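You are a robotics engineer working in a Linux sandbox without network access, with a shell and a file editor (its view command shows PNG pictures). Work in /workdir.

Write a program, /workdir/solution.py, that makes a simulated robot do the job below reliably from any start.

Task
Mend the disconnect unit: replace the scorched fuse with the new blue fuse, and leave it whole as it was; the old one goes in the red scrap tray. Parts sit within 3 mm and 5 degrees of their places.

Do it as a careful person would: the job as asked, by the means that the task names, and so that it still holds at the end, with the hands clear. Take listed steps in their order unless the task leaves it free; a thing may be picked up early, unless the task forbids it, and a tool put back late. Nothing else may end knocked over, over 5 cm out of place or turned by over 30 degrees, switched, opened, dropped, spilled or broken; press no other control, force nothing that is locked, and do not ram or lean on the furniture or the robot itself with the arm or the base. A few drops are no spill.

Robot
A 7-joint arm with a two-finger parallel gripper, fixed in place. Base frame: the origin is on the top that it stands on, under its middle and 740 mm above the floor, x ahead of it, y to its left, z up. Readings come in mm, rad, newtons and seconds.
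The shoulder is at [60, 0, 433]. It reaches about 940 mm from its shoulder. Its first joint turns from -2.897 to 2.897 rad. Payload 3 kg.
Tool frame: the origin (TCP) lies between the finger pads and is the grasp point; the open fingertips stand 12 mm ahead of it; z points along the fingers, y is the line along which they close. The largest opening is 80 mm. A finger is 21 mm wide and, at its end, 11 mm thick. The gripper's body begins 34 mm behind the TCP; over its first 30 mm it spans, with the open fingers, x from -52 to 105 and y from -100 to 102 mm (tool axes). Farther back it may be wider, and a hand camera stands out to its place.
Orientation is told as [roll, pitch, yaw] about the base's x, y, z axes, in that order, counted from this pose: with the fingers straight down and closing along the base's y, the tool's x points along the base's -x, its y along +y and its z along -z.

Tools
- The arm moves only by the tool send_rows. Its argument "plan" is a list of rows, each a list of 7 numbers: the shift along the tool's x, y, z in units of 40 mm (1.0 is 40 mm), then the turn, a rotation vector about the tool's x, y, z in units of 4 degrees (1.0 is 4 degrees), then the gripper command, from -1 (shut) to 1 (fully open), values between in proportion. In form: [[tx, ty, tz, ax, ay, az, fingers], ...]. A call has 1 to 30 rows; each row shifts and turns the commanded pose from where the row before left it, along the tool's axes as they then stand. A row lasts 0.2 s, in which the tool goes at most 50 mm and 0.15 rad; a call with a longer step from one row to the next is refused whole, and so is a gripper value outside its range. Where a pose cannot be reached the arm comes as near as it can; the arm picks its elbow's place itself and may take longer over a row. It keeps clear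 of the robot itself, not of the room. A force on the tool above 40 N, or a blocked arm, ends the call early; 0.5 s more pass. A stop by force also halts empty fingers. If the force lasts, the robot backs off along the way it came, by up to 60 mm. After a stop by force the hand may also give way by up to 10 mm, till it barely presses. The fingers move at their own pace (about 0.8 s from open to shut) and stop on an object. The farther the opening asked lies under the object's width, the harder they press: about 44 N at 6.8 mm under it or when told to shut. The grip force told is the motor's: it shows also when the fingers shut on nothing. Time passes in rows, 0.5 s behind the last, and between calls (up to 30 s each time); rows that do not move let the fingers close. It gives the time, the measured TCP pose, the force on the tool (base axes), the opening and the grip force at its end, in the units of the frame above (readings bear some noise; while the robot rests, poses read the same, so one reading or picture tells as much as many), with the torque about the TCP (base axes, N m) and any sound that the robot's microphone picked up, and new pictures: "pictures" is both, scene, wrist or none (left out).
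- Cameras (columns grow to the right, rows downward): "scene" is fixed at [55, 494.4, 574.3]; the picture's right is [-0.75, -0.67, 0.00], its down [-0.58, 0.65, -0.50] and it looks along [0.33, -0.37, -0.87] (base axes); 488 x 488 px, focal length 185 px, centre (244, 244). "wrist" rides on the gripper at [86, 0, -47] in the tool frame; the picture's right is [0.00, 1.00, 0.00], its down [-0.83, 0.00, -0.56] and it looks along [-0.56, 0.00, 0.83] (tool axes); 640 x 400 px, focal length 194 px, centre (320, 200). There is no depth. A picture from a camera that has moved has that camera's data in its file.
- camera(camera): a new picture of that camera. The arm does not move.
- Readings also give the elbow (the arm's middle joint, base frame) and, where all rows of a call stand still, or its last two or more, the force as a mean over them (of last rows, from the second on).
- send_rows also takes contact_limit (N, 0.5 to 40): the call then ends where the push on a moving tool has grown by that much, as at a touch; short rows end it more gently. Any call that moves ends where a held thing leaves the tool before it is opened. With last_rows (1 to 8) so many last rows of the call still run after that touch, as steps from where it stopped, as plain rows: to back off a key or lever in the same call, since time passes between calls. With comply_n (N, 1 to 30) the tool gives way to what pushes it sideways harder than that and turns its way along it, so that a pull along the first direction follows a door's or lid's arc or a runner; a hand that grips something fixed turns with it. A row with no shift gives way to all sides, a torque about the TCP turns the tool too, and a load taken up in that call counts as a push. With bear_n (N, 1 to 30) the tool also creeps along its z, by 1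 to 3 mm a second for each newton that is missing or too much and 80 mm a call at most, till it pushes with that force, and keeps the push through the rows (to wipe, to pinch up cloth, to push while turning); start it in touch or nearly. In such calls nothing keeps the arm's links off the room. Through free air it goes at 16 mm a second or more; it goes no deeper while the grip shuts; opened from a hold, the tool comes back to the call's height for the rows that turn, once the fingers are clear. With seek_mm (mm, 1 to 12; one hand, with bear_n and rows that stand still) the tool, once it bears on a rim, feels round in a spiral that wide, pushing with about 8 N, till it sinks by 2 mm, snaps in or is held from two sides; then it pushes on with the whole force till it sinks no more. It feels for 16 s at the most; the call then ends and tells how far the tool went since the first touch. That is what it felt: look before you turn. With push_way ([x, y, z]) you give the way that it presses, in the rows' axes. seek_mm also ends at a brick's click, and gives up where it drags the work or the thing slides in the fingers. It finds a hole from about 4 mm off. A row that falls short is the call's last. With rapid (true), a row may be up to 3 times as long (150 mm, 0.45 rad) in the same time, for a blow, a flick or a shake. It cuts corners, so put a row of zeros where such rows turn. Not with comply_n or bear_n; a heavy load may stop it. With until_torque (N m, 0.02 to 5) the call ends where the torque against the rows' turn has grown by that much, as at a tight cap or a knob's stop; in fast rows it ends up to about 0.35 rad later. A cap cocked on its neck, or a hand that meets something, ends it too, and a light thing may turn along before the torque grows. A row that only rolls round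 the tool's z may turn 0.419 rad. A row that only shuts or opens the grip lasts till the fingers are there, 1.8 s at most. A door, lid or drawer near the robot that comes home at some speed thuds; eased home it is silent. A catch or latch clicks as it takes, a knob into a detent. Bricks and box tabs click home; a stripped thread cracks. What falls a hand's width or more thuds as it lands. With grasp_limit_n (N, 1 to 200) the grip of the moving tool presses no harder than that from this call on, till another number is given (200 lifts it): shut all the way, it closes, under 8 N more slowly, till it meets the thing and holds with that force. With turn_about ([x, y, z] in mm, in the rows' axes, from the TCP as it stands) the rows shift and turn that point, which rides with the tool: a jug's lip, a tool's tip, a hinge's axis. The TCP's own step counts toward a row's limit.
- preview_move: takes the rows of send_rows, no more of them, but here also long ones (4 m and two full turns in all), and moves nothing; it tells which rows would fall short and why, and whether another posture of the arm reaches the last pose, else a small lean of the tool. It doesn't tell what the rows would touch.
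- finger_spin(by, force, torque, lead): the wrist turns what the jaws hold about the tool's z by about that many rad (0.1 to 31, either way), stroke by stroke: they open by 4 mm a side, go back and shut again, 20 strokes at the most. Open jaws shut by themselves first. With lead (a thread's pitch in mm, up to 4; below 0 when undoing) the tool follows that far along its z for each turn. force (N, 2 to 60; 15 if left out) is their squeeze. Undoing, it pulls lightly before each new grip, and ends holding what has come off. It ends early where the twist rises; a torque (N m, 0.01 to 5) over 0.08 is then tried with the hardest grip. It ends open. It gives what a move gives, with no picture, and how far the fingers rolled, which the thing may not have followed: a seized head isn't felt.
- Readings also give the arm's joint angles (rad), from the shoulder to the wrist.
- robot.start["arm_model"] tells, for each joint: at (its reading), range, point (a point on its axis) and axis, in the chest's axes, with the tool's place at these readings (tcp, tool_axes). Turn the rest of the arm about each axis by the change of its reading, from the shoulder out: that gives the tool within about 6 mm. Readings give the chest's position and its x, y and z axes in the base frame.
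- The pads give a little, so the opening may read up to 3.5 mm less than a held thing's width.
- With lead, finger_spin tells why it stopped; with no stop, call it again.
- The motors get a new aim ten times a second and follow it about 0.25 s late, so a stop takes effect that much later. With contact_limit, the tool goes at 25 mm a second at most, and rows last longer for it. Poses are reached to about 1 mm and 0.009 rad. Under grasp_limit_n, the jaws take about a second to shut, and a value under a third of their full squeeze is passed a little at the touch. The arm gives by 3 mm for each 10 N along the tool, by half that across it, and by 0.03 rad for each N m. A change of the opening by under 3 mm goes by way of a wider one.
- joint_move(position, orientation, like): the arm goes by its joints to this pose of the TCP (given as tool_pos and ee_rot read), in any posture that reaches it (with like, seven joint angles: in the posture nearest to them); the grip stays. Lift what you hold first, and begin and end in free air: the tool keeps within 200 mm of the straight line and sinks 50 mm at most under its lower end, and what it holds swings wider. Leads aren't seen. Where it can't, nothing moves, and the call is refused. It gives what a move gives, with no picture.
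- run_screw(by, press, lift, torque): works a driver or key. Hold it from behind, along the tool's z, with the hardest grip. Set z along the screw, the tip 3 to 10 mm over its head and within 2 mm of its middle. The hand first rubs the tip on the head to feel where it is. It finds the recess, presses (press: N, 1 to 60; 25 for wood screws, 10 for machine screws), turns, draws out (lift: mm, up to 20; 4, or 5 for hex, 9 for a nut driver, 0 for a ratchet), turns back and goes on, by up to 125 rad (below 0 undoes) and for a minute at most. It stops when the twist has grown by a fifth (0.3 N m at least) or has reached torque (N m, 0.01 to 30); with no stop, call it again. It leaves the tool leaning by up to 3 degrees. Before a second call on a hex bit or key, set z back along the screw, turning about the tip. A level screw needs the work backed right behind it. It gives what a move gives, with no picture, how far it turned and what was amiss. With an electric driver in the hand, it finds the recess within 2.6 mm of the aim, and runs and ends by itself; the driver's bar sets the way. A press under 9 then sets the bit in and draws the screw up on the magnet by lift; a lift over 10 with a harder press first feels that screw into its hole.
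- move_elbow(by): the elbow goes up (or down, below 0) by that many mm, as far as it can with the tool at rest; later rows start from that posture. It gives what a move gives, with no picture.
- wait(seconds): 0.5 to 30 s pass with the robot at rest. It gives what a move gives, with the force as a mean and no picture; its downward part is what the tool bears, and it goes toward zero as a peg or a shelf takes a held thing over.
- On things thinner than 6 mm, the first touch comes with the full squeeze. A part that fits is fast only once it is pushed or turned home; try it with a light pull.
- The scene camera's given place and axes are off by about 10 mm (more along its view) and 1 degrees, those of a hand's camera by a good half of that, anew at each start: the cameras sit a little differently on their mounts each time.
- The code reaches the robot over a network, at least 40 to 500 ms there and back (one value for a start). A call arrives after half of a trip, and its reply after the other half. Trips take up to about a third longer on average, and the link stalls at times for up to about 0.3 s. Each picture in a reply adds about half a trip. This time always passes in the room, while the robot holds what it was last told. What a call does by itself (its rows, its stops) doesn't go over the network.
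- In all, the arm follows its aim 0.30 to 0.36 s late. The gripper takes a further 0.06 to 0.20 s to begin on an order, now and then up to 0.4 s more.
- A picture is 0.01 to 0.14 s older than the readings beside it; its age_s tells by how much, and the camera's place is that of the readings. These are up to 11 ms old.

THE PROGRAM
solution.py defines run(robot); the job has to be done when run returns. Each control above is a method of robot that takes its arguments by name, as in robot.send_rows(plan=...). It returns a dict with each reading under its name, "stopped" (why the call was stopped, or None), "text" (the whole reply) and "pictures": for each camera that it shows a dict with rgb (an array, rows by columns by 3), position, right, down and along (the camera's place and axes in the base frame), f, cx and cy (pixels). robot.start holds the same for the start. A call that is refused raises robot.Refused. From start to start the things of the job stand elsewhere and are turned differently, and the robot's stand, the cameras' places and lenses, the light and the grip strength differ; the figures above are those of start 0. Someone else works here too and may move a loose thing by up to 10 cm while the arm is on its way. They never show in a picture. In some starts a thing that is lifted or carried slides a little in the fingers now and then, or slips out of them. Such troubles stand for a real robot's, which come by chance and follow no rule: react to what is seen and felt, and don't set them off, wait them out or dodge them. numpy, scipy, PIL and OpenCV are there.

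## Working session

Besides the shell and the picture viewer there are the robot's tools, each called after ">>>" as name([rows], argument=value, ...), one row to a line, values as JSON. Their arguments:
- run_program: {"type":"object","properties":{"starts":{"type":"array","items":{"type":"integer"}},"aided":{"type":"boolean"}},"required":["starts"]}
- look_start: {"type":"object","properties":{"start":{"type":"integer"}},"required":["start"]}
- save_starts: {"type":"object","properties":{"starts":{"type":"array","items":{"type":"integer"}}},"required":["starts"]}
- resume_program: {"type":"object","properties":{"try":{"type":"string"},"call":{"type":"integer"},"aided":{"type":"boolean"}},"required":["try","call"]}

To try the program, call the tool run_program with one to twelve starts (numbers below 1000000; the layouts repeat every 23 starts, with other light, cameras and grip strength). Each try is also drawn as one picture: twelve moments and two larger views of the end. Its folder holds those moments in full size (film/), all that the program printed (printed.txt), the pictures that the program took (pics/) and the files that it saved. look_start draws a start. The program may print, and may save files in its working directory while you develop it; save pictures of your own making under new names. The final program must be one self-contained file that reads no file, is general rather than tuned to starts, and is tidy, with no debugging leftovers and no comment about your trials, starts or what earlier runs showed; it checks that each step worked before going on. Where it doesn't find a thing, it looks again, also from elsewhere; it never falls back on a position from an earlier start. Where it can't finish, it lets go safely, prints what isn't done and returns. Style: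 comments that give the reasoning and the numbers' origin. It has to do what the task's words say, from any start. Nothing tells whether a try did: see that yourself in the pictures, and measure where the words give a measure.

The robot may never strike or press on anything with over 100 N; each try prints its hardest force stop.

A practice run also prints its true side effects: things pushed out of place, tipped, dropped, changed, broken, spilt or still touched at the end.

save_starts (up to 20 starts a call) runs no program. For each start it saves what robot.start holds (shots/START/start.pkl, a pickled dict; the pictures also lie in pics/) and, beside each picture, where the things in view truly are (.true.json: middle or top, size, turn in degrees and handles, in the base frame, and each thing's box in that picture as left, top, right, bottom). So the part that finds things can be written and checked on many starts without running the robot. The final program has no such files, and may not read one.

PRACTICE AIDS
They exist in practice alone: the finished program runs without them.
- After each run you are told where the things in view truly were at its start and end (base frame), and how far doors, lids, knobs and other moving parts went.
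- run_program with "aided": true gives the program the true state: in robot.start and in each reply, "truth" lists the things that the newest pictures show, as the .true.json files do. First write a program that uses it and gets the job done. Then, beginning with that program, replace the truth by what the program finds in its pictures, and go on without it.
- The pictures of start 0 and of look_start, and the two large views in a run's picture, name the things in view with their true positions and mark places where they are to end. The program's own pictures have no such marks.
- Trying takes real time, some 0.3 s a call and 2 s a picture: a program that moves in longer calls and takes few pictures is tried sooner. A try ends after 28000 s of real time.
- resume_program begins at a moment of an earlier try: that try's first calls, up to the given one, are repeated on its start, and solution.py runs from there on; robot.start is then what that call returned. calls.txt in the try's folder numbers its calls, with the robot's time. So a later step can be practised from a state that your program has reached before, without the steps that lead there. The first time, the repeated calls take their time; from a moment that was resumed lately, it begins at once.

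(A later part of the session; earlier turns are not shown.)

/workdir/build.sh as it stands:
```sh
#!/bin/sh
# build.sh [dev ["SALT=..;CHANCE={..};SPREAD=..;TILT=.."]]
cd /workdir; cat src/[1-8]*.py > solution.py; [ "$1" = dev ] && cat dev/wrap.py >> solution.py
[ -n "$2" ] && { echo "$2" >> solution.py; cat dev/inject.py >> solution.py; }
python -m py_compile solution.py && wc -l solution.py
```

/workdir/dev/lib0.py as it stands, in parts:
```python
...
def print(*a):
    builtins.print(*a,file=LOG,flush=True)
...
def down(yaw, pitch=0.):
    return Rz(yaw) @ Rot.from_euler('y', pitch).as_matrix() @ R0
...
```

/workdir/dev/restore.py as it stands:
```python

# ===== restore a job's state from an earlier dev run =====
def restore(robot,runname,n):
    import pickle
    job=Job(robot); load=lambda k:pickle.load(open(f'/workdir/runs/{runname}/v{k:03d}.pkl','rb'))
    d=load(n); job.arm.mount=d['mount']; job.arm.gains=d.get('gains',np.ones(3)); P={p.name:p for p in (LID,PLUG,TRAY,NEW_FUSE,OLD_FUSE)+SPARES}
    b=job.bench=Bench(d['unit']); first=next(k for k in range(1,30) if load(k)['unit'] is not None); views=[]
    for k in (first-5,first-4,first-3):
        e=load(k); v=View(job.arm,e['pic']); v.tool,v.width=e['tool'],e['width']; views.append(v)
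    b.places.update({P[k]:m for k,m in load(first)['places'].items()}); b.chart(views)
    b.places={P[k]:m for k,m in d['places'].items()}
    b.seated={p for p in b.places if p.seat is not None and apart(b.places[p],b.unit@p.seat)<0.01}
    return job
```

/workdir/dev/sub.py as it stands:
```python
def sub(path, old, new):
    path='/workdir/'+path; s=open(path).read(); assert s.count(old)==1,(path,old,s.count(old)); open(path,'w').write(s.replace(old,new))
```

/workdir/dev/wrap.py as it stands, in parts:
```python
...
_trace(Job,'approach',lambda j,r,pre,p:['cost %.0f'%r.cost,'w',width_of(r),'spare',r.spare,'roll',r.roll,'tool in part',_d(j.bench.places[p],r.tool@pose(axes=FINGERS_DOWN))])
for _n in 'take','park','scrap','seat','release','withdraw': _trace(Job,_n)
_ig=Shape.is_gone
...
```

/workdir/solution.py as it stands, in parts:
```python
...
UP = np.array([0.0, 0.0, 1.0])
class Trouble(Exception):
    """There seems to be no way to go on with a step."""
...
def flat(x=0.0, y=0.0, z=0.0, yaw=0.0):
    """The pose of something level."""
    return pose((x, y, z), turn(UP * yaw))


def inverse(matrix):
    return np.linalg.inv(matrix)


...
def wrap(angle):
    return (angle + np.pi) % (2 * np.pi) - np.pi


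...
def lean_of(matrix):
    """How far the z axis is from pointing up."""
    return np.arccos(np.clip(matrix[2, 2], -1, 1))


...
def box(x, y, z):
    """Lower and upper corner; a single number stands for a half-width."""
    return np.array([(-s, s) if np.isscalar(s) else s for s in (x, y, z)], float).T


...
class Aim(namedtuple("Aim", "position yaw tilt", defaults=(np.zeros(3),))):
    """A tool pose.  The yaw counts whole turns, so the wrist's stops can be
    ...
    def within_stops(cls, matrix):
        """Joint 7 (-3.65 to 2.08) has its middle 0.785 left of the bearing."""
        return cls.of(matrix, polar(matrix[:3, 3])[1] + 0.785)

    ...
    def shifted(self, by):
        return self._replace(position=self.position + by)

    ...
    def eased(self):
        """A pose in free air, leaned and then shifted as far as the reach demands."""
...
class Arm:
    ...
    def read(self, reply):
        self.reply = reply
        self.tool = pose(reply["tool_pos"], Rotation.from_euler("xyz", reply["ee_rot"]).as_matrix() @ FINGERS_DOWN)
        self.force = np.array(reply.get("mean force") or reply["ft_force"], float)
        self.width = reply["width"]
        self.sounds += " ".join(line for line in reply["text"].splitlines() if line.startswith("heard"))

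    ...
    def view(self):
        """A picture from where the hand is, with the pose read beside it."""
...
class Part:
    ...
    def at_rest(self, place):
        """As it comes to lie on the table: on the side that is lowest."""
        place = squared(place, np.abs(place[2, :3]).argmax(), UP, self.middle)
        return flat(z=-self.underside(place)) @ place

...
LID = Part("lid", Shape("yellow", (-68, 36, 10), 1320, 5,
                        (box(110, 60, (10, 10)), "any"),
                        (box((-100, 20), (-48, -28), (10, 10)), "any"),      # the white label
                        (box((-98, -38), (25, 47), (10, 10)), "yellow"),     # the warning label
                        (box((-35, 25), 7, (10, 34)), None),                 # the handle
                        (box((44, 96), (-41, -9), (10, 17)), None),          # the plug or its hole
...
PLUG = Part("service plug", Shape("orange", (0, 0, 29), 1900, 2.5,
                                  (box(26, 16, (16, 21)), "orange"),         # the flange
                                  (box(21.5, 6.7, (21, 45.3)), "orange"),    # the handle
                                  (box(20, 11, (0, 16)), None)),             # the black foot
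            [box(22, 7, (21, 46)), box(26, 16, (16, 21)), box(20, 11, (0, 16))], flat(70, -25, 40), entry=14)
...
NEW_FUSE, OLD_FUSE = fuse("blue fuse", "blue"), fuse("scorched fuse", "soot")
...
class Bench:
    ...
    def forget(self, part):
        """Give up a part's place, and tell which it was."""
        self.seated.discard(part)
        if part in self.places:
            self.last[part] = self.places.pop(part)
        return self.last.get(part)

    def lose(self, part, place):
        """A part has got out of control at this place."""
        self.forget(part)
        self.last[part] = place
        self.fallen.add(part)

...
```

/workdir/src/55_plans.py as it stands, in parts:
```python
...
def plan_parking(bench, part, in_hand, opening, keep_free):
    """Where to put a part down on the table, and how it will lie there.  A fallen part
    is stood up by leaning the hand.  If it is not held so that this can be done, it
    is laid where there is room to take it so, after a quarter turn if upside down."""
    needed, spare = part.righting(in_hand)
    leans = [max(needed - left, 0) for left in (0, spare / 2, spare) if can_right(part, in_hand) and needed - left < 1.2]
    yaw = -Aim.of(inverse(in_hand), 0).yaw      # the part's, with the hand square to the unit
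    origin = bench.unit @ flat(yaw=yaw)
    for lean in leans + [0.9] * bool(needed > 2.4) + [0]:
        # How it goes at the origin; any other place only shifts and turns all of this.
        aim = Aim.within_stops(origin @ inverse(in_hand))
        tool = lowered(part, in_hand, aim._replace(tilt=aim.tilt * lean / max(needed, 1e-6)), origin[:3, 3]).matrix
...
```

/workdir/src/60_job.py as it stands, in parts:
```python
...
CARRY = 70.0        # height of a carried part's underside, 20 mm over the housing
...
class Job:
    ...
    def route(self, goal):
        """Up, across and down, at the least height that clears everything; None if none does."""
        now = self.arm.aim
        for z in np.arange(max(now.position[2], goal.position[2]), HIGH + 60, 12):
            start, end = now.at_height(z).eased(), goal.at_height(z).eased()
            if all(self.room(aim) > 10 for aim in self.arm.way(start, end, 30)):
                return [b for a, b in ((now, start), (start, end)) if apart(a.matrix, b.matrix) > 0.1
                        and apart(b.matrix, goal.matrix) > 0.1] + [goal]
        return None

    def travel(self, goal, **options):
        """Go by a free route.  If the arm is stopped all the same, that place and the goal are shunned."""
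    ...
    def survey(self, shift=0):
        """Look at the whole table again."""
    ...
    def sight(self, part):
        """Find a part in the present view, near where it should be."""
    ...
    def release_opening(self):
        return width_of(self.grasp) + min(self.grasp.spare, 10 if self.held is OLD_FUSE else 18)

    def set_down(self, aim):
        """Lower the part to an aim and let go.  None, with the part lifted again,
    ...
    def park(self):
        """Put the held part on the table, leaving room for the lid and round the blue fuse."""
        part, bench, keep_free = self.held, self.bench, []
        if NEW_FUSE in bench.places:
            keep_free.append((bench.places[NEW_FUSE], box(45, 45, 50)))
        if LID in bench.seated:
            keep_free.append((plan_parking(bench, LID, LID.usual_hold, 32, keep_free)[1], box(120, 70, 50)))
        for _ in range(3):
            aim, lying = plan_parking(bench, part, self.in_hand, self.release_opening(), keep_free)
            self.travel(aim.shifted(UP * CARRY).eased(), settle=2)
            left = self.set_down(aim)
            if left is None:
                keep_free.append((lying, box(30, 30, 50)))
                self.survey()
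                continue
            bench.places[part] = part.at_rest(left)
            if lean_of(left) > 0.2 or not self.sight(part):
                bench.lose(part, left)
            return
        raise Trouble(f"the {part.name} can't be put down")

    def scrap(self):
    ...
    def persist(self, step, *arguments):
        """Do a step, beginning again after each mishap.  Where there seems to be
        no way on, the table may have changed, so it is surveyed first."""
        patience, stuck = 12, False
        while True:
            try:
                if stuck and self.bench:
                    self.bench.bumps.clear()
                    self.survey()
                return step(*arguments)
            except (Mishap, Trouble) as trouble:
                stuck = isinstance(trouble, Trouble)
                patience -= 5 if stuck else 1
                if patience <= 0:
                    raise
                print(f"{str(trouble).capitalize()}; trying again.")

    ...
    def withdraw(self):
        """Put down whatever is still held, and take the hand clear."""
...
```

```bash
cd /workdir; cut -c1-260 runs/036_start28/log.txt | head -90
```

```text
 452.6 c0    survey
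 465.5 c4      straighten 0.49 -> 0.05 True 4.3s [ 1.42 -0.04 -0.48  2.42 -0.03  0.75  0.17] [ 0.1 -0.2 -0.1  0.1  0.   0.2]
 466.9 c5      view 1 drift 0.05 miss [ 0.1 -0.2 -0.2  0.1  0.   0.2]
 472.7 c7      view 2 drift 0.09 miss [-0.7  0.3 -0.4 -0.2  0.  -0.2]
 476.0 c8      view 3 drift 0.04 miss [-0.3 -0.   0.7 -0.2  0.  -0.2]
 476.0 c8      -> 
            scorched fuse [ -5.6 164.2   4.   -6.6] truth-est [ 0.6 -0.3  0. ] yaw 0.4 
            lid [-284.8  259.9    0.   -41.5] truth-est [-0.5  1.6  0. ] yaw 0.3 
            service plug [203.2  29.5   0.    0.6] truth-est [1.5 0.2 0. ] yaw -0.8 
            scrap tray [ -5.6 164.1   0.   -6.2] truth-est [1.1 2.  0.5] yaw 0.1 
            yellow fuse [239.9 -49.8   0.   -1. ] truth-est [ 0.6 -0.5  0. ] yaw 0.9
 476.0 c8    take lid
 476.0 c8      approach lid
 516.8 c13       ! None ['out of reach, approached as far as the arm can: row 7 (row 7: joint 7 at its end (1 is at the shoulder); short by 7.0 mm and 0.0 rad)'] F [-0.5  0.3  0.2] w 78.1 z 188.8
 520.8 c14       EXC Mishap('the arm was stopped on its way')
 520.8 c14     EXC Mishap('the arm was stopped on its way')
 520.8 c14   take lid
 520.8 c14     approach lid
 535.5 c18       sight lid
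 535.5 c18         view 4 drift 0.00 miss [-0.7 -0.  -0.6 -0.2 -0.1  0.1]
 535.5 c18         -> True [-284.4  260.8    0.     0.     0.   -41.5] truth-est [-0.2  0.7  0. ] yaw 0.3
 543.3 c19       view 5 drift 0.00 miss [-0.1  1.1 -1.1 -0.2 -0.1  0.1]
 543.3 c19       there 173 of 181
 543.3 c19       -> cost 39 w 60.0 spare 18 roll 0 tool in part [ -5.    2.5  27.3 -20.2  20.2  88.3]
 554.1 c23     check_hold
 554.1 c23       -> False hold [  9.6  -5.    0.5  20.2 -20.2 -88.3] truth-est [-0.4  0.3  0. ] yaw 0.3 w 59.6 T (array([-2.5, -4.6, 10. ]), 0)
 554.1 c23   seat
 554.1 c23     park
 554.1 c23       EXC Trouble('there is no room on the table for the lid')
 554.1 c23     EXC Trouble('there is no room on the table for the lid')
 554.1 c23   survey
 566.8 c26     straighten 0.39 -> 0.07 True 3.3s [ 1.03 -0.18  0.39  2.53  0.02  1.    0.18] [-0.  -0.9 -0.6 -0.3  0.2  0. ]
 571.0 c28     view 6 drift 0.14 miss [-0.   0.3 -1.1  0.   0.3 -0.1]
 576.9 c30     view 7 drift 0.07 miss [ 0.5  0.2  0.6  0.1 -0.2  0.1]
 580.8 c31     view 8 drift 0.11 miss [ 0.4 -0.4  0.1 -0.1  0.1  0.1]
 580.8 c31     -> 
            scorched fuse [ -5.6 164.2   4.   -6.6]  
            yellow fuse [240.4 -50.2   0.   -1. ] truth-est [ 0.  -0.1  0. ] yaw 0.9
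 580.8 c31   park
 599.0 c34     set_down
 601.7 c35       ! stopped in row 6: the force on the tool changed by as much as was asked; the commanded pose now lies on the ro [] F [-1.   0.2 -1.2] w 59.8 z 64.0
 603.9 c36       -> False [309.6  87.   27.1 -40.1  -0.  175.5] lean 26 False
 603.9 c36     survey
 616.3 c40       view 9 drift 0.28 miss [ 2.3  2.6  2.   0.4 -0.4 -0.2]
 622.4 c42       view 10 drift 0.21 miss [-1.5  2.4  0.7  0.2  0.3  0.1]
 626.2 c43       view 11 drift 0.33 miss [-1.9  1.3  1.8  0.2  0.3  0.1]
 626.2 c43       -> 
            scorched fuse [ -5.6 164.2   4.   -6.6]  
            yellow fuse [239.6 -50.5   0.    0. ] truth-est [0.9 0.2 0. ] yaw -0.2
 626.2 c43     EXC Trouble('there is no room on the table for the lid')
 626.2 c43   survey
 644.4 c46     view 12 drift 0.10 miss [ 1.3  3.1  1.2  0.5 -0.3 -0.1]
 650.3 c48     view 13 drift 0.02 miss [-2.   1.2  1.4  0.3  0.3  0.1]
 654.2 c49     view 14 drift 0.06 miss [-1.5 -0.6  1.4  0.3  0.3  0.1]
 654.2 c49     -> 
            scorched fuse [ -5.6 164.2   4.   -6.6]  
            yellow fuse [240.4 -50.6   0.    0.5] truth-est [0.  0.3 0. ] yaw -0.6
 654.2 c49   park
 673.4 c52     set_down
 676.0 c53       ! stopped in row 5: the force on the tool changed by as much as was asked; the commanded pose now lies on the ro [] F [ 0.3 -0.7 -2.3] w 59.2 z 66.6
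 678.2 c54       -> False [309.6  99.   27.1 -40.1   0.  175.5] lean 26 False
 678.2 c54     survey
 690.7 c58       view 15 drift 0.20 miss [-1.3 -0.1 -0.4 -0.1  0.  -0.2]
 696.6 c60       view 16 drift 0.16 miss [ 0.3 -0.4 -1.5 -0.1 -0.3 -0. ]
 700.4 c61       view 17 drift 0.21 miss [-0.3 -0.1 -0.5 -0.2 -0.   0.1]
 700.4 c61       -> 
            scorched fuse [ -5.6 164.2   4.   -6.6]  
            yellow fuse [239.8 -50.4   0.   -0.1] truth-est [0.7 0.1 0. ] yaw -0.0
 700.4 c61     EXC Trouble('there is no room on the table for the lid')
 700.4 c61   Traceback (most recent call last):
  File "solution.py", line 1574, in run
    try: _run(robot)
         ~~~~^^^^^^^
  File "solution.py", line 1593, in _run
    job.persist(job.shift, LID, job.seat, job.is_seated); job.persist(job.shift, PLUG, job.seat, job.is_seated); job.withdraw()
    ~~~~~~~~~~~^^^^^^^^^^^^^^^^^^^^^^^^^^^^^^^^^^^^^^^^^
  File "solution.py", line 1447, in persist
    return step(*arguments)
  File "solution.py", line 1430, in shift
    self.park()
    ~~~~~~~~~^^
  File "solution.py", line 1538, in g
    pre=getattr(self,'in_hand',None); pre=None if pre is None else pre.copy(); r=f(self,*a,**k)
                                                                                 ~^^^^^^^^^^^^^
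  File "solution.py", line 1345, in park
    aim, lying = plan_parking(bench, part, self.in_hand, self.release_opening(), keep_free)
                 ~~~~~~~~~~~~^^^^^^^^^^^^^^^^^^^^^^^^^^^^^^^^^^^^^^^^^^^^^^^^^^^^^^^^^^^^^^
  File "solution.py", line 1028, in plan_parking
    raise Trouble(f"there is no room on the table for the {part.name}")
<run_path>.Trouble: there is no room on the table for the lid
```

View /workdir/runs/036_start28/film.png

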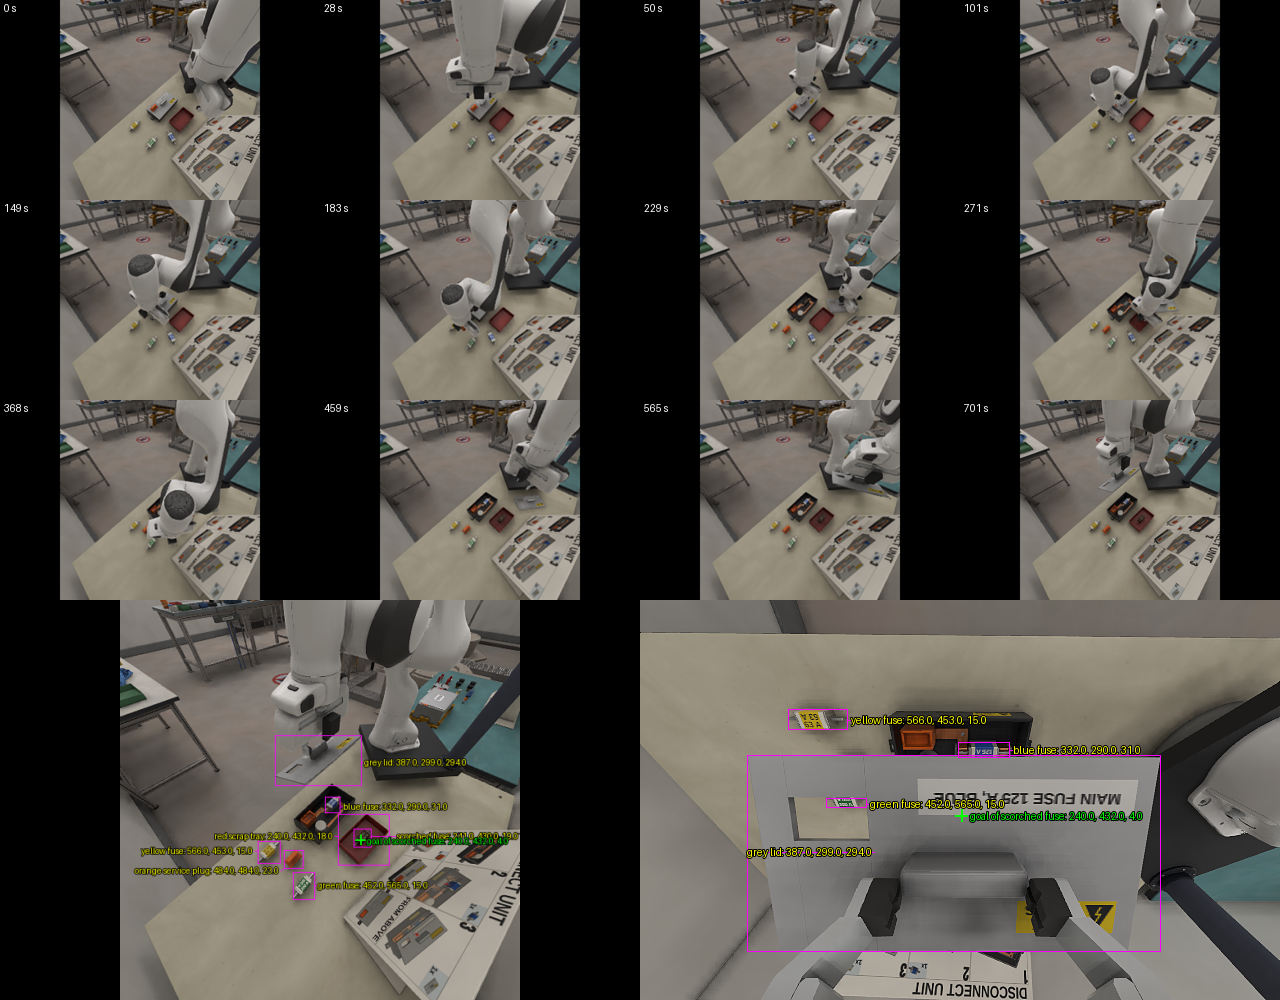

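```bash
cd /workdir; cat > /tmp/e.py <<'E'
exec(open('/workdir/dev/sub.py').read())
sub('src/55_plans.py','''    """Where to put a part down on the table, and how it will lie there.  A fallen part
    is stood up by leaning the hand.  If it is not held so that this can be done, it
    is laid where there is room to take it so, after a quarter turn if upside down."""''',
'''    """Where to put a part down on the table and how it will lie there, or None.  A fallen
    part is stood up by leaning the hand.  If it is not held so that this can be done, it
    is laid where there is room to take it so, after a quarter turn if upside down."""''')
sub('src/55_plans.py','''    raise Trouble(f"there is no room on the table for the {part.name}")
''','''    return None
''')
sub('src/60_job.py','''        if LID in bench.seated:
            keep_free.append((plan_parking(bench, LID, LID.usual_hold, 32, keep_free)[1], box(120, 70, 50)))
        for _ in range(3):
            aim, lying = plan_parking(bench, part, self.in_hand, self.release_opening(), keep_free)
            self.travel(aim.shifted(UP * CARRY).eased(), settle=2)
            left = self.set_down(aim)
            if left is None:
                keep_free.append((lying, box(30, 30, 50)))
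                self.survey()
                continue
            bench.places[part] = part.at_rest(left)
            if lean_of(left) > 0.2 or not self.sight(part):
                bench.lose(part, left)
            return
        raise Trouble(f"the {part.name} can't be put down")
''','''        if LID in bench.seated and (plan := plan_parking(bench, LID, LID.usual_hold, 32, keep_free)):
            keep_free.append((plan[1], box(120, 70, 50)))
        for _ in range(3):
            if plan := plan_parking(bench, part, self.in_hand, self.release_opening(), keep_free):
                aim, lying = plan
                self.travel(aim.shifted(UP * CARRY).eased(), settle=2)
                if (left := self.set_down(aim)) is not None:
                    bench.places[part] = part.at_rest(left)
                    if lean_of(left) > 0.2 or not self.sight(part):
                        bench.lose(part, left)
                    return
                keep_free.append((lying, box(30, 30, 50)))
            if part is LID:
                return self.lay_back()
            self.survey()
        raise Trouble(f"there is no room on the table for the {part.name}")

    def lay_back(self):
        """Lay the lid loosely on the unit, where it can be gripped anew and does not block the view."""
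        aim = Aim.within_stops(self.bench.unit @ LID.seat @ inverse(self.in_hand))
        self.travel(aim.shifted(UP * 30), settle=2)
        if (left := self.set_down(aim)) is None:
            raise Trouble("the lid can't be put down")
        self.bench.lose(LID, left)
''')
sub('src/60_job.py','''            left = self.set_down(aim)
            if left is not None:
                floor''','''            if (left := self.set_down(aim)) is not None:
                floor''')
sub('src/60_job.py','''                if stuck and self.bench:
                    self.bench.bumps.clear()
                    self.survey()
''','''                if stuck and self.bench:
                    self.bench.bumps.clear()
                    if self.held is not LID:
                        self.survey()
''')
sub('dev/wrap.py',"'take','park','scrap'","'take','park','lay_back','scrap'")
E
python /tmp/e.py; python --version; ./build.sh dev; cat dev/restore.py >> solution.py; cat > dev/t28.py <<'E'
def _run(robot):
    job=restore(robot,'034_start28',34); job.bench.places[NEW_FUSE]=job.bench.unit@NEW_FUSE.seat; job.bench.seated.add(NEW_FUSE)
    job.bench.places[LID]=job.bench.unit@flat(-215.8,224.2,0,-np.pi/4); job.bench.forget(LID)
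    try: job.persist(job.shift, LID, job.seat, job.is_seated); job.persist(job.shift, PLUG, job.seat, job.is_seated)
    except (Trouble,Mishap) as e: print(e)
    job.withdraw()
E
cat dev/t28.py >> solution.py
```

```text
Python 3.13.15
1585 solution.py
```

>>> resume_program(try="034_start28", call=131, aided=true)

```text
start 28: the program ran to its end; ended at 735 s after 83 calls; force stops 0; side effects: none; picture: runs/037_start28/film.png
truly, at the start (base frame, mm): blue fuse middle [329.0, 545.0, 15.0], turned -66.0 degrees; grey lid middle [361.0, 318.0, 61.0], turned 45.0 degrees; orange service plug middle [428.0, 350.0, 63.0], turned 45.0 degrees; red scrap tray top [240.0, 432.0, 4.0], turned 39.0 degrees; leaflet middle [117.0, 614.0, 133.0], turned 34.0 degrees; red scrap tray middle [240.0, 432.0, 18.0], turned 39.0 degrees; green fuse middle [453.0, 566.0, 15.0], turned 45.0 degrees; yellow fuse middle [566.0, 453.0, 15.0], turned 45.0 degrees
truly, at the end (base frame, mm): grey lid middle [361.0, 318.0, 61.0], turned 45.0 degrees; orange service plug middle [428.0, 350.0, 63.0], turned 45.0 degrees; scorched fuse middle [241.0, 430.0, 19.0], turned 39.0 degrees; red scrap tray top [240.0, 432.0, 4.0], turned 39.0 degrees; yellow fuse middle [566.0, 453.0, 15.0], turned 45.0 degrees; red scrap tray middle [240.0, 432.0, 18.0], turned 39.0 degrees; green fuse middle [453.0, 566.0, 15.0], turned 45.0 degrees; leaflet middle [117.0, 614.0, 133.0], turned 34.0 degrees
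The arm was stopped on its way; trying again.
```

```bash
cd /workdir; cut -c1-220 runs/037_start28/log.txt | grep -v "view \|^   .*truth-est.*yaw.* $" | head -70
```

```text
 452.6 c0    survey
 465.4 c4      straighten 0.49 -> 0.02 True 4.3s [ 1.43 -0.03 -0.49  2.42 -0.03  0.75  0.18] [-0.3 -0.4  0.4  0.1 -0.1 -0.2]
 476.1 c8      -> 
            scrap tray [ -5.7 163.7   0.   -6.1] truth-est [1.1 2.4 0.5] yaw -0.1
 476.1 c8    take lid
 476.1 c8      approach lid
 517.1 c13       ! None ['out of reach, approached as far as the arm can: row 7 (row 7: joint 7 at its end (1 is at the shoulder); short by 7.0 mm and 0.0 rad)'] F [ 0.7 -0.4 -0.4] w 78.1 z 189.1
 521.2 c14       EXC Mishap('the arm was stopped on its way')
 521.2 c14     EXC Mishap('the arm was stopped on its way')
 521.2 c14   take lid
 521.2 c14     approach lid
 535.3 c18       sight lid
 535.3 c18         -> True [-284.7  260.7    0.     0.     0.   -41.4] truth-est [-0.1  0.9  0. ] yaw 0.3
 543.3 c19       there 176 of 181
 543.3 c19       -> cost 39 w 60.0 spare 18 roll 0 tool in part [ -5.    2.5  27.3 -20.2  20.2  88.3]
 554.1 c23     check_hold
 554.1 c23       -> False hold [  9.8  -5.    1.1  20.2 -20.2 -88.3] truth-est [-0.5  0.7  0.2] yaw 0.3 w 59.7 T (array([-3. , -4.5,  9.1]), 0)
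 554.1 c23   seat
 554.1 c23     park
 554.1 c23       lay_back
 566.1 c26         set_down
 570.0 c28           ! stopped in row 9: the force on the tool changed by as much as was asked; the commanded pose now lies on the ro [] F [ 2.   2.2 -0.8] w 59.2 z 79.6
 570.0 c28           release
 578.2 c32           -> True [ -5.    2.   70.7 -20.2  20.2  88.3] lean 26 left at 0
 578.2 c32   survey
 594.8 c37     -> 
            service plug [203.5  29.4   0.    0.3] truth-est [1.1 0.3 0. ] yaw -0.4
 594.8 c37   locate lid
 630.4 c42     straighten 0.36 -> 0.16 True 3.3s [ 0.56  0.1   0.33  2.8  -0.11  0.25  0.19] [ 0.4  0.8  0.2  0.1 -0.1 -0.2]
 637.1 c45     find_fallen support 0.92
 637.1 c45     -> at [-68.  35.  55.] [-0.7  0.2 45.5 -0.4 -0.   0.1] truth-est [ 0.2  0.2 -0.5] yaw -0.2
 637.1 c45   take lid
 637.1 c45     approach lid
 646.2 c46       sight lid
 646.2 c46         -> True [-0.5  0.5 45.5  0.   0.   0.1] truth-est [ 0.   0.  -0.5] yaw -0.2
 651.2 c47       there 158 of 160
 651.2 c47       -> cost 0 w 14.0 spare 18 roll 0 tool in part [-5. -0. 26.  0.  0.  0.]
 661.5 c51     check_hold
 661.5 c51       -> True hold [ 5.5 -0.   0.9  0.   0.1 -0. ] truth-est [0.4 0.2 0.5] yaw -0.3 w 13.7 T (array([-6. ,  0.2,  7.6]), 0)
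 661.5 c51   seat
 665.3 c53     check_hold
 665.3 c53       -> True hold [ 5.5 -0.   0.9  0.   0.1 -0. ] truth-est [0.4 0.3 0.5] yaw -0.3 w 13.7 T (array([-6. ,  0.3,  7.6]), 0)
 668.0 c54     press
 670.6 c55       ! stopped in row 9: the force on the tool changed by as much as was asked; the commanded pose now lies on the ro [] F [-0.4 -0.9  1. ] w 13.7 z 70.5
 684.5 c63       ! None ['heard: snap'] F [-4.22 -2.74 17.75] w 13.7 z 69.0
 684.5 c63       -> True short [-0.3 -0.2 -0.1] F [-4.22 -2.74 17.75]
 684.5 c63     release
 692.9 c67     there 205 of 213
 692.9 c67   take service plug
 692.9 c67     approach service plug
 696.3 c68       sight service plug
 696.3 c68         -> True [203.7  29.7   0.    0.    0.   -0.4] truth-est [0.9 0.  0. ] yaw 0.2
 700.0 c69       there 88 of 88
 700.0 c69       -> cost 0 w 14.0 spare 18 roll 0 tool in part [ 0. -0. 38.  0.  0. -0.]
 711.4 c73     check_hold
 711.4 c73       -> True hold [-1.8  0.  -5.7 -0.   0.2  0. ] truth-est [ 0.7 -0.5  1.1] yaw 0.3 w 13.1 T (array([ 1. , -0.5, 19.6]), 0)
 711.4 c73   seat
 716.7 c75     check_hold
 716.7 c75       -> True hold [-1.8  0.  -5.3 -0.   0.2  0. ] truth-est [0.9 0.5 1.2] yaw -0.2 tilt 1 vs 0 w 13.1 T (array([ 0.8,  0.5, 19.1]), 1)
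 719.3 c76     press
 723.1 c77       ! stopped in row 14: the force on the tool changed by as much as was asked; the commanded pose now lies on the r ['heard: snap'] F [ 0.5  1.9 -1.9] w 13.1 z 82.7
 724.7 c78       -> True short [-0.4 -0.5 -0.6] F [ 0.35  0.75 -3.03]
 724.7 c78     release
 732.7 c82     there 77 of 77
 732.7 c82   withdraw
 734.6 c83   end; real 263 cpu 90
```

```bash
cd /workdir; cp -r src /tmp/src_v6; ./build.sh dev "SALT=11;CHANCE={'service plug':.7,'lid':.3,'scorched fuse':.4,'blue fuse':.5};SPREAD=35;TILT=1.3"
```

```text
1610 solution.py
```

>>> run_program(starts=[60,61,62,63,64,65,66,67,68,69,72,73], aided=true)

```text
start 60: the program ran to its end; ended at 2093 s after 508 calls; force stops 0; side effects: none; picture: runs/038_start60/film.png
truly, at the start (base frame, mm): blue fuse middle [706.0, 354.0, 15.0], turned 76.0 degrees; grey lid middle [537.0, 141.0, 61.0], turned 45.0 degrees; orange service plug middle [605.0, 173.0, 63.0], turned 45.0 degrees; red scrap tray top [415.0, 234.0, 4.0], turned 42.0 degrees; red scrap tray middle [415.0, 234.0, 18.0], turned 42.0 degrees
truly, at the end (base frame, mm): blue fuse middle [706.0, 354.0, 15.0], turned 76.0 degrees; grey lid middle [537.0, 141.0, 61.0], turned 45.0 degrees; orange service plug middle [555.0, 427.0, 23.0], turned 45.0 degrees; green fuse middle [629.0, 389.0, 15.0], turned 45.0 degrees; leaflet middle [358.0, 490.0, 133.0], turned 59.0 degrees; yellow fuse middle [742.0, 276.0, 15.0], turned 45.0 degrees
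The service plug slipped out of the fingers; trying again.
The service plug can't be got to its place; trying again.
The service plug can't be got to its place; trying again.
Stopped: the service plug can't be got to its place.  Not done: pull the service plug; take the lid off; scrap the scorched fuse; fit the blue fuse; put the lid back; put the service plug back.

start 61: the program ran to its end; ended at 982 s after 289 calls; force stops 0; side effects: none; picture: runs/038_start61/film.png
truly, at the start (base frame, mm): blue fuse middle [603.0, 172.0, 15.0], turned 42.0 degrees; grey lid middle [467.0, 141.0, 61.0], turned 45.0 degrees; orange service plug middle [534.0, 173.0, 63.0], turned 45.0 degrees; red scrap tray top [288.0, 212.0, 4.0], turned 26.0 degrees; green fuse middle [559.0, 389.0, 15.0], turned 45.0 degrees; yellow fuse middle [672.0, 276.0, 15.0], turned 45.0 degrees; red scrap tray middle [288.0, 212.0, 18.0], turned 26.0 degrees; leaflet middle [237.0, 447.0, 133.0], turned 43.0 degrees
truly, at the end (base frame, mm): grey lid middle [467.0, 141.0, 61.0], turned 45.0 degrees; orange service plug middle [534.0, 173.0, 63.0], turned 45.0 degrees; scorched fuse middle [287.0, 209.0, 17.0], turned 25.0 degrees; red scrap tray top [288.0, 212.0, 4.0], turned 26.0 degrees; yellow fuse middle [672.0, 276.0, 15.0], turned 45.0 degrees; green fuse middle [559.0, 389.0, 15.0], turned 45.0 degrees; red scrap tray middle [288.0, 212.0, 18.0], turned 26.0 degrees; leaflet middle [237.0, 447.0, 133.0], turned 43.0 degrees
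The lid slipped out of the fingers; trying again.
The scorched fuse slipped out of the fingers; trying again.
The lid slipped out of the fingers; trying again.
The service plug slipped out of the fingers; trying again.

start 62: the program ran to its end; ended at 691 s after 233 calls; force stops 0; side effects: none; picture: runs/038_start62/film.png
truly, at the start (base frame, mm): blue fuse middle [293.0, 632.0, 15.0], turned -141.0 degrees; grey lid middle [330.0, 430.0, 61.0], turned 90.0 degrees; orange service plug middle [355.0, 500.0, 63.0], turned 90.0 degrees; red scrap tray top [157.0, 428.0, 4.0], turned 84.0 degrees
truly, at the end (base frame, mm): grey lid middle [330.0, 430.0, 61.0], turned 90.0 degrees; orange service plug middle [355.0, 500.0, 63.0], turned 90.0 degrees; scorched fuse middle [143.0, 428.0, 17.0], turned 79.0 degrees; red scrap tray top [140.0, 429.0, 4.0], turned 79.0 degrees; yellow fuse middle [380.0, 670.0, 15.0], turned 90.0 degrees; green fuse middle [220.0, 670.0, 15.0], turned 90.0 degrees; red scrap tray middle [140.0, 429.0, 18.0], turned 79.0 degrees; leaflet middle [-24.0, 466.0, 133.0], turned 88.0 degrees
The scorched fuse slipped out of the fingers; trying again.
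The blue fuse slipped out of the fingers; trying again.
The lid slipped out of the fingers; trying again.

start 63: the program ran to its end; ended at 795 s after 211 calls; force stops 0; side effects: none; picture: runs/038_start63/film.png
truly, at the start (base frame, mm): blue fuse middle [616.0, -157.0, 15.0], turned -1.0 degrees; grey lid middle [380.0, -180.0, 61.0], turned 0.0 degrees; orange service plug middle [450.0, -205.0, 63.0], turned 0.0 degrees; red scrap tray top [265.0, -28.0, 4.0], turned 0.0 degrees; leaflet middle [442.0, 159.0, 133.0], turned 0.0 degrees; green fuse middle [620.0, -70.0, 15.0], turned 0.0 degrees; red scrap tray middle [265.0, -28.0, 18.0], turned 0.0 degrees; yellow fuse middle [620.0, -230.0, 15.0], turned 0.0 degrees
truly, at the end (base frame, mm): grey lid middle [380.0, -180.0, 61.0], turned 0.0 degrees; orange service plug middle [450.0, -205.0, 63.0], turned 0.0 degrees; scorched fuse middle [264.0, -27.0, 19.0], turned -5.0 degrees; red scrap tray top [265.0, -28.0, 4.0], turned 0.0 degrees; yellow fuse middle [620.0, -230.0, 15.0], turned 0.0 degrees; green fuse middle [620.0, -70.0, 15.0], turned 0.0 degrees; red scrap tray middle [265.0, -28.0, 18.0], turned 0.0 degrees; leaflet middle [442.0, 159.0, 133.0], turned 0.0 degrees
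The service plug slipped out of the fingers; trying again.
The scorched fuse slipped out of the fingers; trying again.

start 64: the program ran to its end; ended at 1926 s after 478 calls; force stops 0; side effects: none; picture: runs/038_start64/film.png
truly, at the start (base frame, mm): blue fuse middle [332.0, 726.0, 15.0], turned 147.0 degrees; grey lid middle [330.0, 380.0, 61.0], turned 90.0 degrees; orange service plug middle [355.0, 450.0, 63.0], turned 90.0 degrees; red scrap tray top [162.0, 349.0, 4.0], turned 94.0 degrees; red scrap tray middle [162.0, 349.0, 18.0], turned 94.0 degrees; green fuse middle [220.0, 620.0, 15.0], turned 90.0 degrees; yellow fuse middle [380.0, 620.0, 15.0], turned 90.0 degrees; leaflet middle [-33.0, 460.0, 133.0], turned 86.0 degrees
truly, at the end (base frame, mm): grey lid middle [330.0, 380.0, 61.0], turned 90.0 degrees; orange service plug middle [355.0, 450.0, 63.0], turned 90.0 degrees; scorched fuse middle [173.0, 348.0, 17.0], turned 94.0 degrees; red scrap tray top [162.0, 349.0, 4.0], turned 94.0 degrees; yellow fuse middle [380.0, 620.0, 15.0], turned 90.0 degrees; green fuse middle [218.0, 620.0, 15.0], turned 92.0 degrees; red scrap tray middle [162.0, 349.0, 18.0], turned 94.0 degrees; leaflet middle [-33.0, 460.0, 133.0], turned 86.0 degrees
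The scorched fuse slipped out of the fingers; trying again.
The fingers missed the scorched fuse; trying again.
The fingers missed the scorched fuse; trying again.
The fingers missed the scorched fuse; trying again.
The fingers missed the scorched fuse; trying again.
The blue fuse slipped out of the fingers; trying again.
The lid slipped out of the fingers; trying again.
The service plug slipped out of the fingers; trying again.

start 65: the program ran to its end; ended at 1325 s after 313 calls; force stops 0; side effects: du fuse old on the floor; du fuse old was dropped, not set down; picture: runs/038_start65/film.png
truly, at the start (base frame, mm): blue fuse middle [620.0, 471.0, 15.0], turned -169.0 degrees; grey lid middle [396.0, 212.0, 61.0], turned 45.0 degrees; orange service plug middle [463.0, 244.0, 63.0], turned 45.0 degrees; red scrap tray top [270.0, 294.0, 4.0], turned 42.0 degrees; yellow fuse middle [601.0, 346.0, 15.0], turned 45.0 degrees; green fuse middle [488.0, 460.0, 15.0], turned 45.0 degrees; red scrap tray middle [270.0, 294.0, 18.0], turned 42.0 degrees
truly, at the end (base frame, mm): blue fuse middle [620.0, 471.0, 15.0], turned -169.0 degrees; grey lid middle [382.0, 481.0, 17.0], turned 45.0 degrees; orange service plug middle [525.0, 388.0, 23.0], turned 135.0 degrees; red scrap tray top [270.0, 294.0, 4.0], turned 42.0 degrees; red scrap tray middle [270.0, 294.0, 18.0], turned 42.0 degrees; yellow fuse middle [601.0, 346.0, 15.0], turned 45.0 degrees; green fuse middle [488.0, 460.0, 15.0], turned 45.0 degrees; leaflet middle [183.0, 527.0, 133.0], turned 47.0 degrees
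The service plug slipped out of the fingers; trying again.
The lid slipped out of the fingers; trying again.
The scorched fuse slipped out of the fingers; trying again.
The scorched fuse is nowhere to be seen; trying again.
The scorched fuse is nowhere to be seen; trying again.
Stopped: the scorched fuse is nowhere to be seen.  Not done: scrap the scorched fuse; fit the blue fuse; put the lid back; put the service plug back.

start 66: the program ran to its end; ended at 1082 s after 282 calls; force stops 0; side effects: none; picture: runs/038_start66/film.png
truly, at the start (base frame, mm): blue fuse middle [196.0, 611.0, 15.0], turned -1.0 degrees; grey lid middle [330.0, 480.0, 61.0], turned 90.0 degrees; orange service plug middle [355.0, 550.0, 63.0], turned 90.0 degrees; red scrap tray top [188.0, 410.0, 4.0], turned 83.0 degrees; red scrap tray middle [188.0, 410.0, 18.0], turned 83.0 degrees; leaflet middle [-19.0, 449.0, 133.0], turned 93.0 degrees; yellow fuse middle [380.0, 720.0, 15.0], turned 90.0 degrees; green fuse middle [220.0, 720.0, 15.0], turned 90.0 degrees
truly, at the end (base frame, mm): grey lid middle [330.0, 480.0, 61.0], turned 90.0 degrees; orange service plug middle [355.0, 550.0, 63.0], turned 90.0 degrees; scorched fuse middle [189.0, 410.0, 19.0], turned 84.0 degrees; red scrap tray top [188.0, 410.0, 4.0], turned 83.0 degrees; yellow fuse middle [380.0, 720.0, 15.0], turned 90.0 degrees; green fuse middle [220.0, 720.0, 15.0], turned 90.0 degrees; red scrap tray middle [188.0, 410.0, 18.0], turned 83.0 degrees; leaflet middle [-19.0, 449.0, 133.0], turned 93.0 degrees
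The service plug slipped out of the fingers; trying again.
The blue fuse slipped out of the fingers; trying again.
The service plug slipped out of the fingers; trying again.
There is no room for the fingers at the service plug; trying again.

start 67: the program ran to its end; ended at 867 s after 254 calls; force stops 0; side effects: none; picture: runs/038_start67/film.png
truly, at the start (base frame, mm): blue fuse middle [571.0, 33.0, 15.0], turned 76.0 degrees; grey lid middle [502.0, 106.0, 61.0], turned 45.0 degrees; orange service plug middle [569.0, 138.0, 63.0], turned 45.0 degrees; red scrap tray top [310.0, 107.0, 4.0], turned 43.0 degrees; leaflet middle [286.0, 365.0, 133.0], turned 44.0 degrees; green fuse middle [594.0, 353.0, 15.0], turned 45.0 degrees; yellow fuse middle [707.0, 240.0, 15.0], turned 45.0 degrees; red scrap tray middle [310.0, 107.0, 18.0], turned 43.0 degrees
truly, at the end (base frame, mm): grey lid middle [502.0, 106.0, 61.0], turned 45.0 degrees; orange service plug middle [569.0, 138.0, 63.0], turned -135.0 degrees; scorched fuse middle [309.0, 107.0, 19.0], turned 43.0 degrees; red scrap tray top [310.0, 107.0, 4.0], turned 43.0 degrees; yellow fuse middle [710.0, 238.0, 15.0], turned 45.0 degrees; green fuse middle [594.0, 353.0, 15.0], turned 45.0 degrees; red scrap tray middle [310.0, 107.0, 18.0], turned 43.0 degrees; leaflet middle [286.0, 365.0, 133.0], turned 44.0 degrees
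The service plug slipped out of the fingers; trying again.
The blue fuse slipped out of the fingers; trying again.
The service plug slipped out of the fingers; trying again.

start 68: the program ran to its end; ended at 1794 s after 541 calls; force stops 0; side effects: none; picture: runs/038_start68/film.png
truly, at the start (base frame, mm): blue fuse middle [383.0, 183.0, 15.0], turned -23.0 degrees; grey lid middle [361.0, 318.0, 61.0], turned 45.0 degrees; orange service plug middle [428.0, 350.0, 63.0], turned 45.0 degrees; red scrap tray top [245.0, 416.0, 4.0], turned 42.0 degrees
truly, at the end (base frame, mm): grey lid middle [361.0, 318.0, 61.0], turned 45.0 degrees; orange service plug middle [-113.0, 471.0, 14.0], turned 45.0 degrees; scorched fuse middle [243.0, 418.0, 17.0], turned -139.0 degrees; red scrap tray top [245.0, 416.0, 4.0], turned 42.0 degrees; red scrap tray middle [245.0, 416.0, 18.0], turned 42.0 degrees; leaflet middle [180.0, 677.0, 133.0], turned 32.0 degrees
The service plug slipped out of the fingers; trying again.
The scorched fuse slipped out of the fingers; trying again.
The scorched fuse slipped out of the fingers; trying again.
The lid slipped out of the fingers; trying again.
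The service plug slipped out of the fingers; trying again.
The service plug slipped out of the fingers; trying again.
The service plug is nowhere to be seen; trying again.
Stopped: the service plug is nowhere to be seen.  Not done: put the service plug back.

start 69: the program ran to its end; ended at 1211 s after 276 calls; force stops 0; side effects: none; picture: runs/038_start69/film.png
truly, at the start (base frame, mm): blue fuse middle [97.0, 572.0, 15.0], turned -117.0 degrees; grey lid middle [130.0, 380.0, 61.0], turned 90.0 degrees; orange service plug middle [155.0, 450.0, 63.0], turned 90.0 degrees; red scrap tray top [-4.0, 353.0, 4.0], turned 95.0 degrees; leaflet middle [-284.0, 294.0, 133.0], turned 73.0 degrees; red scrap tray middle [-4.0, 353.0, 18.0], turned 95.0 degrees; green fuse middle [20.0, 620.0, 15.0], turned 90.0 degrees
truly, at the end (base frame, mm): blue fuse middle [167.0, 535.0, 15.0], turned -145.0 degrees; grey lid middle [-95.0, 623.0, 17.0], turned 90.0 degrees; orange service plug middle [-232.0, 624.0, 23.0], turned 120.0 degrees; scorched fuse middle [-4.0, 352.0, 19.0], turned 95.0 degrees; red scrap tray top [-4.0, 353.0, 4.0], turned 95.0 degrees; red scrap tray middle [-4.0, 353.0, 18.0], turned 95.0 degrees; green fuse middle [20.0, 620.0, 15.0], turned 90.0 degrees; yellow fuse middle [180.0, 620.0, 15.0], turned 90.0 degrees; leaflet middle [-284.0, 294.0, 133.0], turned 73.0 degrees
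The service plug slipped out of the fingers; trying again.
The lid slipped out of the fingers; trying again.
The blue fuse slipped out of the fingers; trying again.
The blue fuse slipped out of the fingers; trying again.
The blue fuse is nowhere to be seen; trying again.
Stopped: the blue fuse is nowhere to be seen.  Not done: fit the blue fuse; put the lid back; put the service plug back.

start 72: the program ran to its end; ended at 766 s after 238 calls; force stops 0; side effects: none; picture: runs/038_start72/film.png
truly, at the start (base frame, mm): blue fuse middle [195.0, 715.0, 15.0], turned -3.0 degrees; grey lid middle [230.0, 480.0, 61.0], turned 90.0 degrees; orange service plug middle [255.0, 550.0, 63.0], turned 90.0 degrees; red scrap tray top [83.0, 374.0, 4.0], turned 98.0 degrees
truly, at the end (base frame, mm): grey lid middle [230.0, 480.0, 61.0], turned 90.0 degrees; orange service plug middle [255.0, 550.0, 63.0], turned 90.0 degrees; scorched fuse middle [83.0, 373.0, 19.0], turned 98.0 degrees; red scrap tray top [83.0, 374.0, 4.0], turned 98.0 degrees; yellow fuse middle [280.0, 720.0, 15.0], turned 90.0 degrees; green fuse middle [120.0, 720.0, 15.0], turned 90.0 degrees; red scrap tray middle [83.0, 374.0, 18.0], turned 98.0 degrees; leaflet middle [-144.0, 497.0, 133.0], turned 103.0 degrees
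The blue fuse slipped out of the fingers; trying again.
The arm was stopped on its way; trying again.
The arm was stopped on its way; trying again.
The arm was stopped on its way; trying again.
The arm was stopped on its way; trying again.
The arm was stopped on its way; trying again.
The arm was stopped on its way; trying again.
The arm was stopped on its way; trying again.
The service plug slipped out of the fingers; trying again.

start 73: the program ran to its end; ended at 707 s after 205 calls; force stops 0; side effects: none; picture: runs/038_start73/film.png
truly, at the start (base frame, mm): blue fuse middle [399.0, 274.0, 15.0], turned -13.0 degrees; grey lid middle [467.0, 71.0, 61.0], turned 45.0 degrees; orange service plug middle [534.0, 102.0, 63.0], turned 45.0 degrees; red scrap tray top [301.0, 171.0, 4.0], turned 43.0 degrees; leaflet middle [293.0, 424.0, 133.0], turned 47.0 degrees; green fuse middle [559.0, 318.0, 15.0], turned 45.0 degrees; red scrap tray middle [301.0, 171.0, 18.0], turned 43.0 degrees
truly, at the end (base frame, mm): grey lid middle [467.0, 71.0, 61.0], turned 45.0 degrees; orange service plug middle [534.0, 102.0, 63.0], turned 45.0 degrees; scorched fuse middle [301.0, 170.0, 19.0], turned 43.0 degrees; red scrap tray top [301.0, 171.0, 4.0], turned 43.0 degrees; yellow fuse middle [672.0, 205.0, 15.0], turned 45.0 degrees; green fuse middle [559.0, 318.0, 15.0], turned 45.0 degrees; red scrap tray middle [301.0, 171.0, 18.0], turned 43.0 degrees; leaflet middle [293.0, 424.0, 133.0], turned 47.0 degrees
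The service plug slipped out of the fingers; trying again.
The blue fuse slipped out of the fingers; trying again.
```

```bash
cd /workdir; python dev/stat.py 038 > /tmp/s.txt; awk '/^038_start60/,/^038_start61/' /tmp/s.txt | cut -c1-170 | head -50
```

```text
038_start60 2092.5 c508  end; real 3330 cpu 772
       89.2 c21  INJECT service plug [-21.68 -56.07 0. ] [ -0.16 -12.33 0. ] 118.81069212056377
      147.2 c36  find_fallen support 0.92
      147.2 c36  -> at [ 23. -107. 16.] [ 23.5 -107.9 46. -52. -172.3 0. ] truth-est [ 0.6 -0.5 0. ] yaw -0.4 tilt 180 vs 180
      167.5 c39  -> cost 143 w 52.0 spare 18 roll 0 tool in part [ -0. 0.5 20.8 121.2 121.2 -12.2]
      178.8 c43  service plug False hold [   3.9    0.    58.  -121.4 -121.4   11.9] truth-est [-0.
      254.2 c60  find_fallen support 0.94
      254.2 c60  -> at [131. 130. 14.] [ 126.5 128.4 46. -127.5 -127.1 0. ] truth-est [0.4 0.2 0. ] yaw 0.2 tilt 180 vs 180
      277.4 c67  -> cost 142 w 32.0 spare 18 roll 0 tool in part [ -0. 0. 24. -0. -180. -0.]
      288.7 c71  service plug False hold [   0.9   -0.    63.2   -0.  -179.9   -0. ] truth-est [ 0.
      315.1 c82  -> True [215.2 188. 21.6 0. -2.4 -0. ] lean 2 left at 178
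      366.1 c91  find_fallen support 0.94
      366.1 c91  -> at [214. 187. 19.] [ 216. 187.3 46. 0.4 -180. -0. ]
      382.3 c94  service plug False False
      435.2 c103 find_fallen support 0.94
      435.2 c103 -> at [291. 170. 21.] [ 293.2 170.4 46. 0.2 -180. 0. ] truth-est [-0.4 0.9 0. ] yaw -0.1 tilt 180 vs 180
      448.9 c105 -> cost 140 w 32.0 spare 18 roll 0 tool in part [ -0. -0. 24. -0. 180. 0.]
      460.3 c109 service plug False hold [ -1.2  -0.   61.9  -0.  179.9   0. ] truth-est [ 0.5  0.4
      538.4 c127 find_fallen support 0.87
      538.4 c127 -> at [132. 177. 18.] [ 132.5 176.8 46. 0.3 -180. -0. ] truth-est [ 0.1 0.2 -0. ] yaw -0.2 tilt 180 vs 180
      558.6 c129 -> cost 140 w 32.0 spare 18 roll 0 tool in part [ 0. 0. 24. -0. 180. 0.]
      570.0 c133 service plug False hold [   0.9    0.    61.7    0.  -179.9    0. ] truth-est [-0.
      589.4 c140 -> True [215.2 188. 23.1 -0. -2.4 0. ] lean 2 left at 178
      640.0 c149 find_fallen support 0.95
      640.0 c149 -> at [214. 188. 19.] [ 215.5 187.8 46. -0.3 -180. -0. ] truth-est [-0.2 0.4 0. ] yaw 0.2 tilt 180 vs 180
      655.3 c151 -> cost 140 w 32.0 spare 18 roll 0 tool in part [ 0. 0. 24. -0. 180. -0.]
      666.6 c155 service plug False hold [ -0.6   0.   61.3  -0.  179.8  -0. ] truth-est [-0.7 -0.3
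      685.8 c162 -> True [132.5 176. 24. -0. 3.7 0. ] lean 4 left at 177
      741.5 c173 find_fallen support 0.89
      741.5 c173 -> at [128. 176. 20.] [ 130.5 176.7 46. -0.6 -180. -0. ]
      758.5 c175 -> cost 140 w 32.0 spare 18 roll 0 tool in part [ 0. 0. 24. 0. 180. 0.]
      769.8 c179 service plug False hold [  -0.8   -0.    60.9   -0.  -179.9   -0. ] truth-est [-0.
      789.6 c186 -> True [216.8 188. 24. 0. -2.4 -0. ] lean 2 left at 178
      880.1 c204 find_fallen support 0.96
      880.1 c204 -> at [214. 188. 19.] [ 215.8 187.9 46. 0.3 -180. 0. ]
      895.0 c206 -> cost 140 w 32.0 spare 18 roll 0 tool in part [ -0. -0. 24. 0. 180. 0.]
      906.3 c210 service plug False hold [   0.8   -0.    62.8    0.  -179.8   -0. ] truth-est [ 0.
      925.8 c217 -> True [131.4 176. 22.5 0. -3.7 -0. ] lean 4 left at 177
      981.3 c228 find_fallen support 0.92
      981.3 c228 -> at [131. 176. 20.] [133.5 176.3 46. 0.2 180. -0. ] truth-est [ 0.5 -0. -0. ] yaw 0.1 tilt 180 vs 180
      996.0 c230 -> cost 140 w 32.0 spare 18 roll 0 tool in part [ 0. 0. 24. 0. -180. -0.]
     1007.3 c234 service plug False hold [  -0.4   -0.    62.9   -0.  -179.9   -0. ] truth-est [ 0.
     1026.6 c241 -> True [216.5 188. 22. 0. -2.4 -0. ] lean 2 left at 177
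     1075.3 c250 find_fallen support 0.95
     1075.3 c250 -> at [214. 189. 19.] [ 216.5 187.7 47.2 0. -178.9 -6.4]
     1088.3 c252 -> cost 140 w 32.0 spare 18 roll 0 tool in part [ -0.1 -0. 23.5 0. 179. 0. ]
     1099.7 c256 service plug False hold [   0.8   -0.    61.5   -0.  -179.    -0. ] truth-est [ 0.
     1123.0 c264 -> True [132. 187.8 28.7 17.2 -17.2 88.8] lean 22 left at 159
     1185.9 c280 find_fallen support 0.89
     1185.9 c280 -> at [138. 198. 17.] [ 136.3 198.2 46. 126.9 -127.7 -0. ] truth-est [ 0.1 -0.3 0. ] yaw 0.4 tilt 180 vs 180
```

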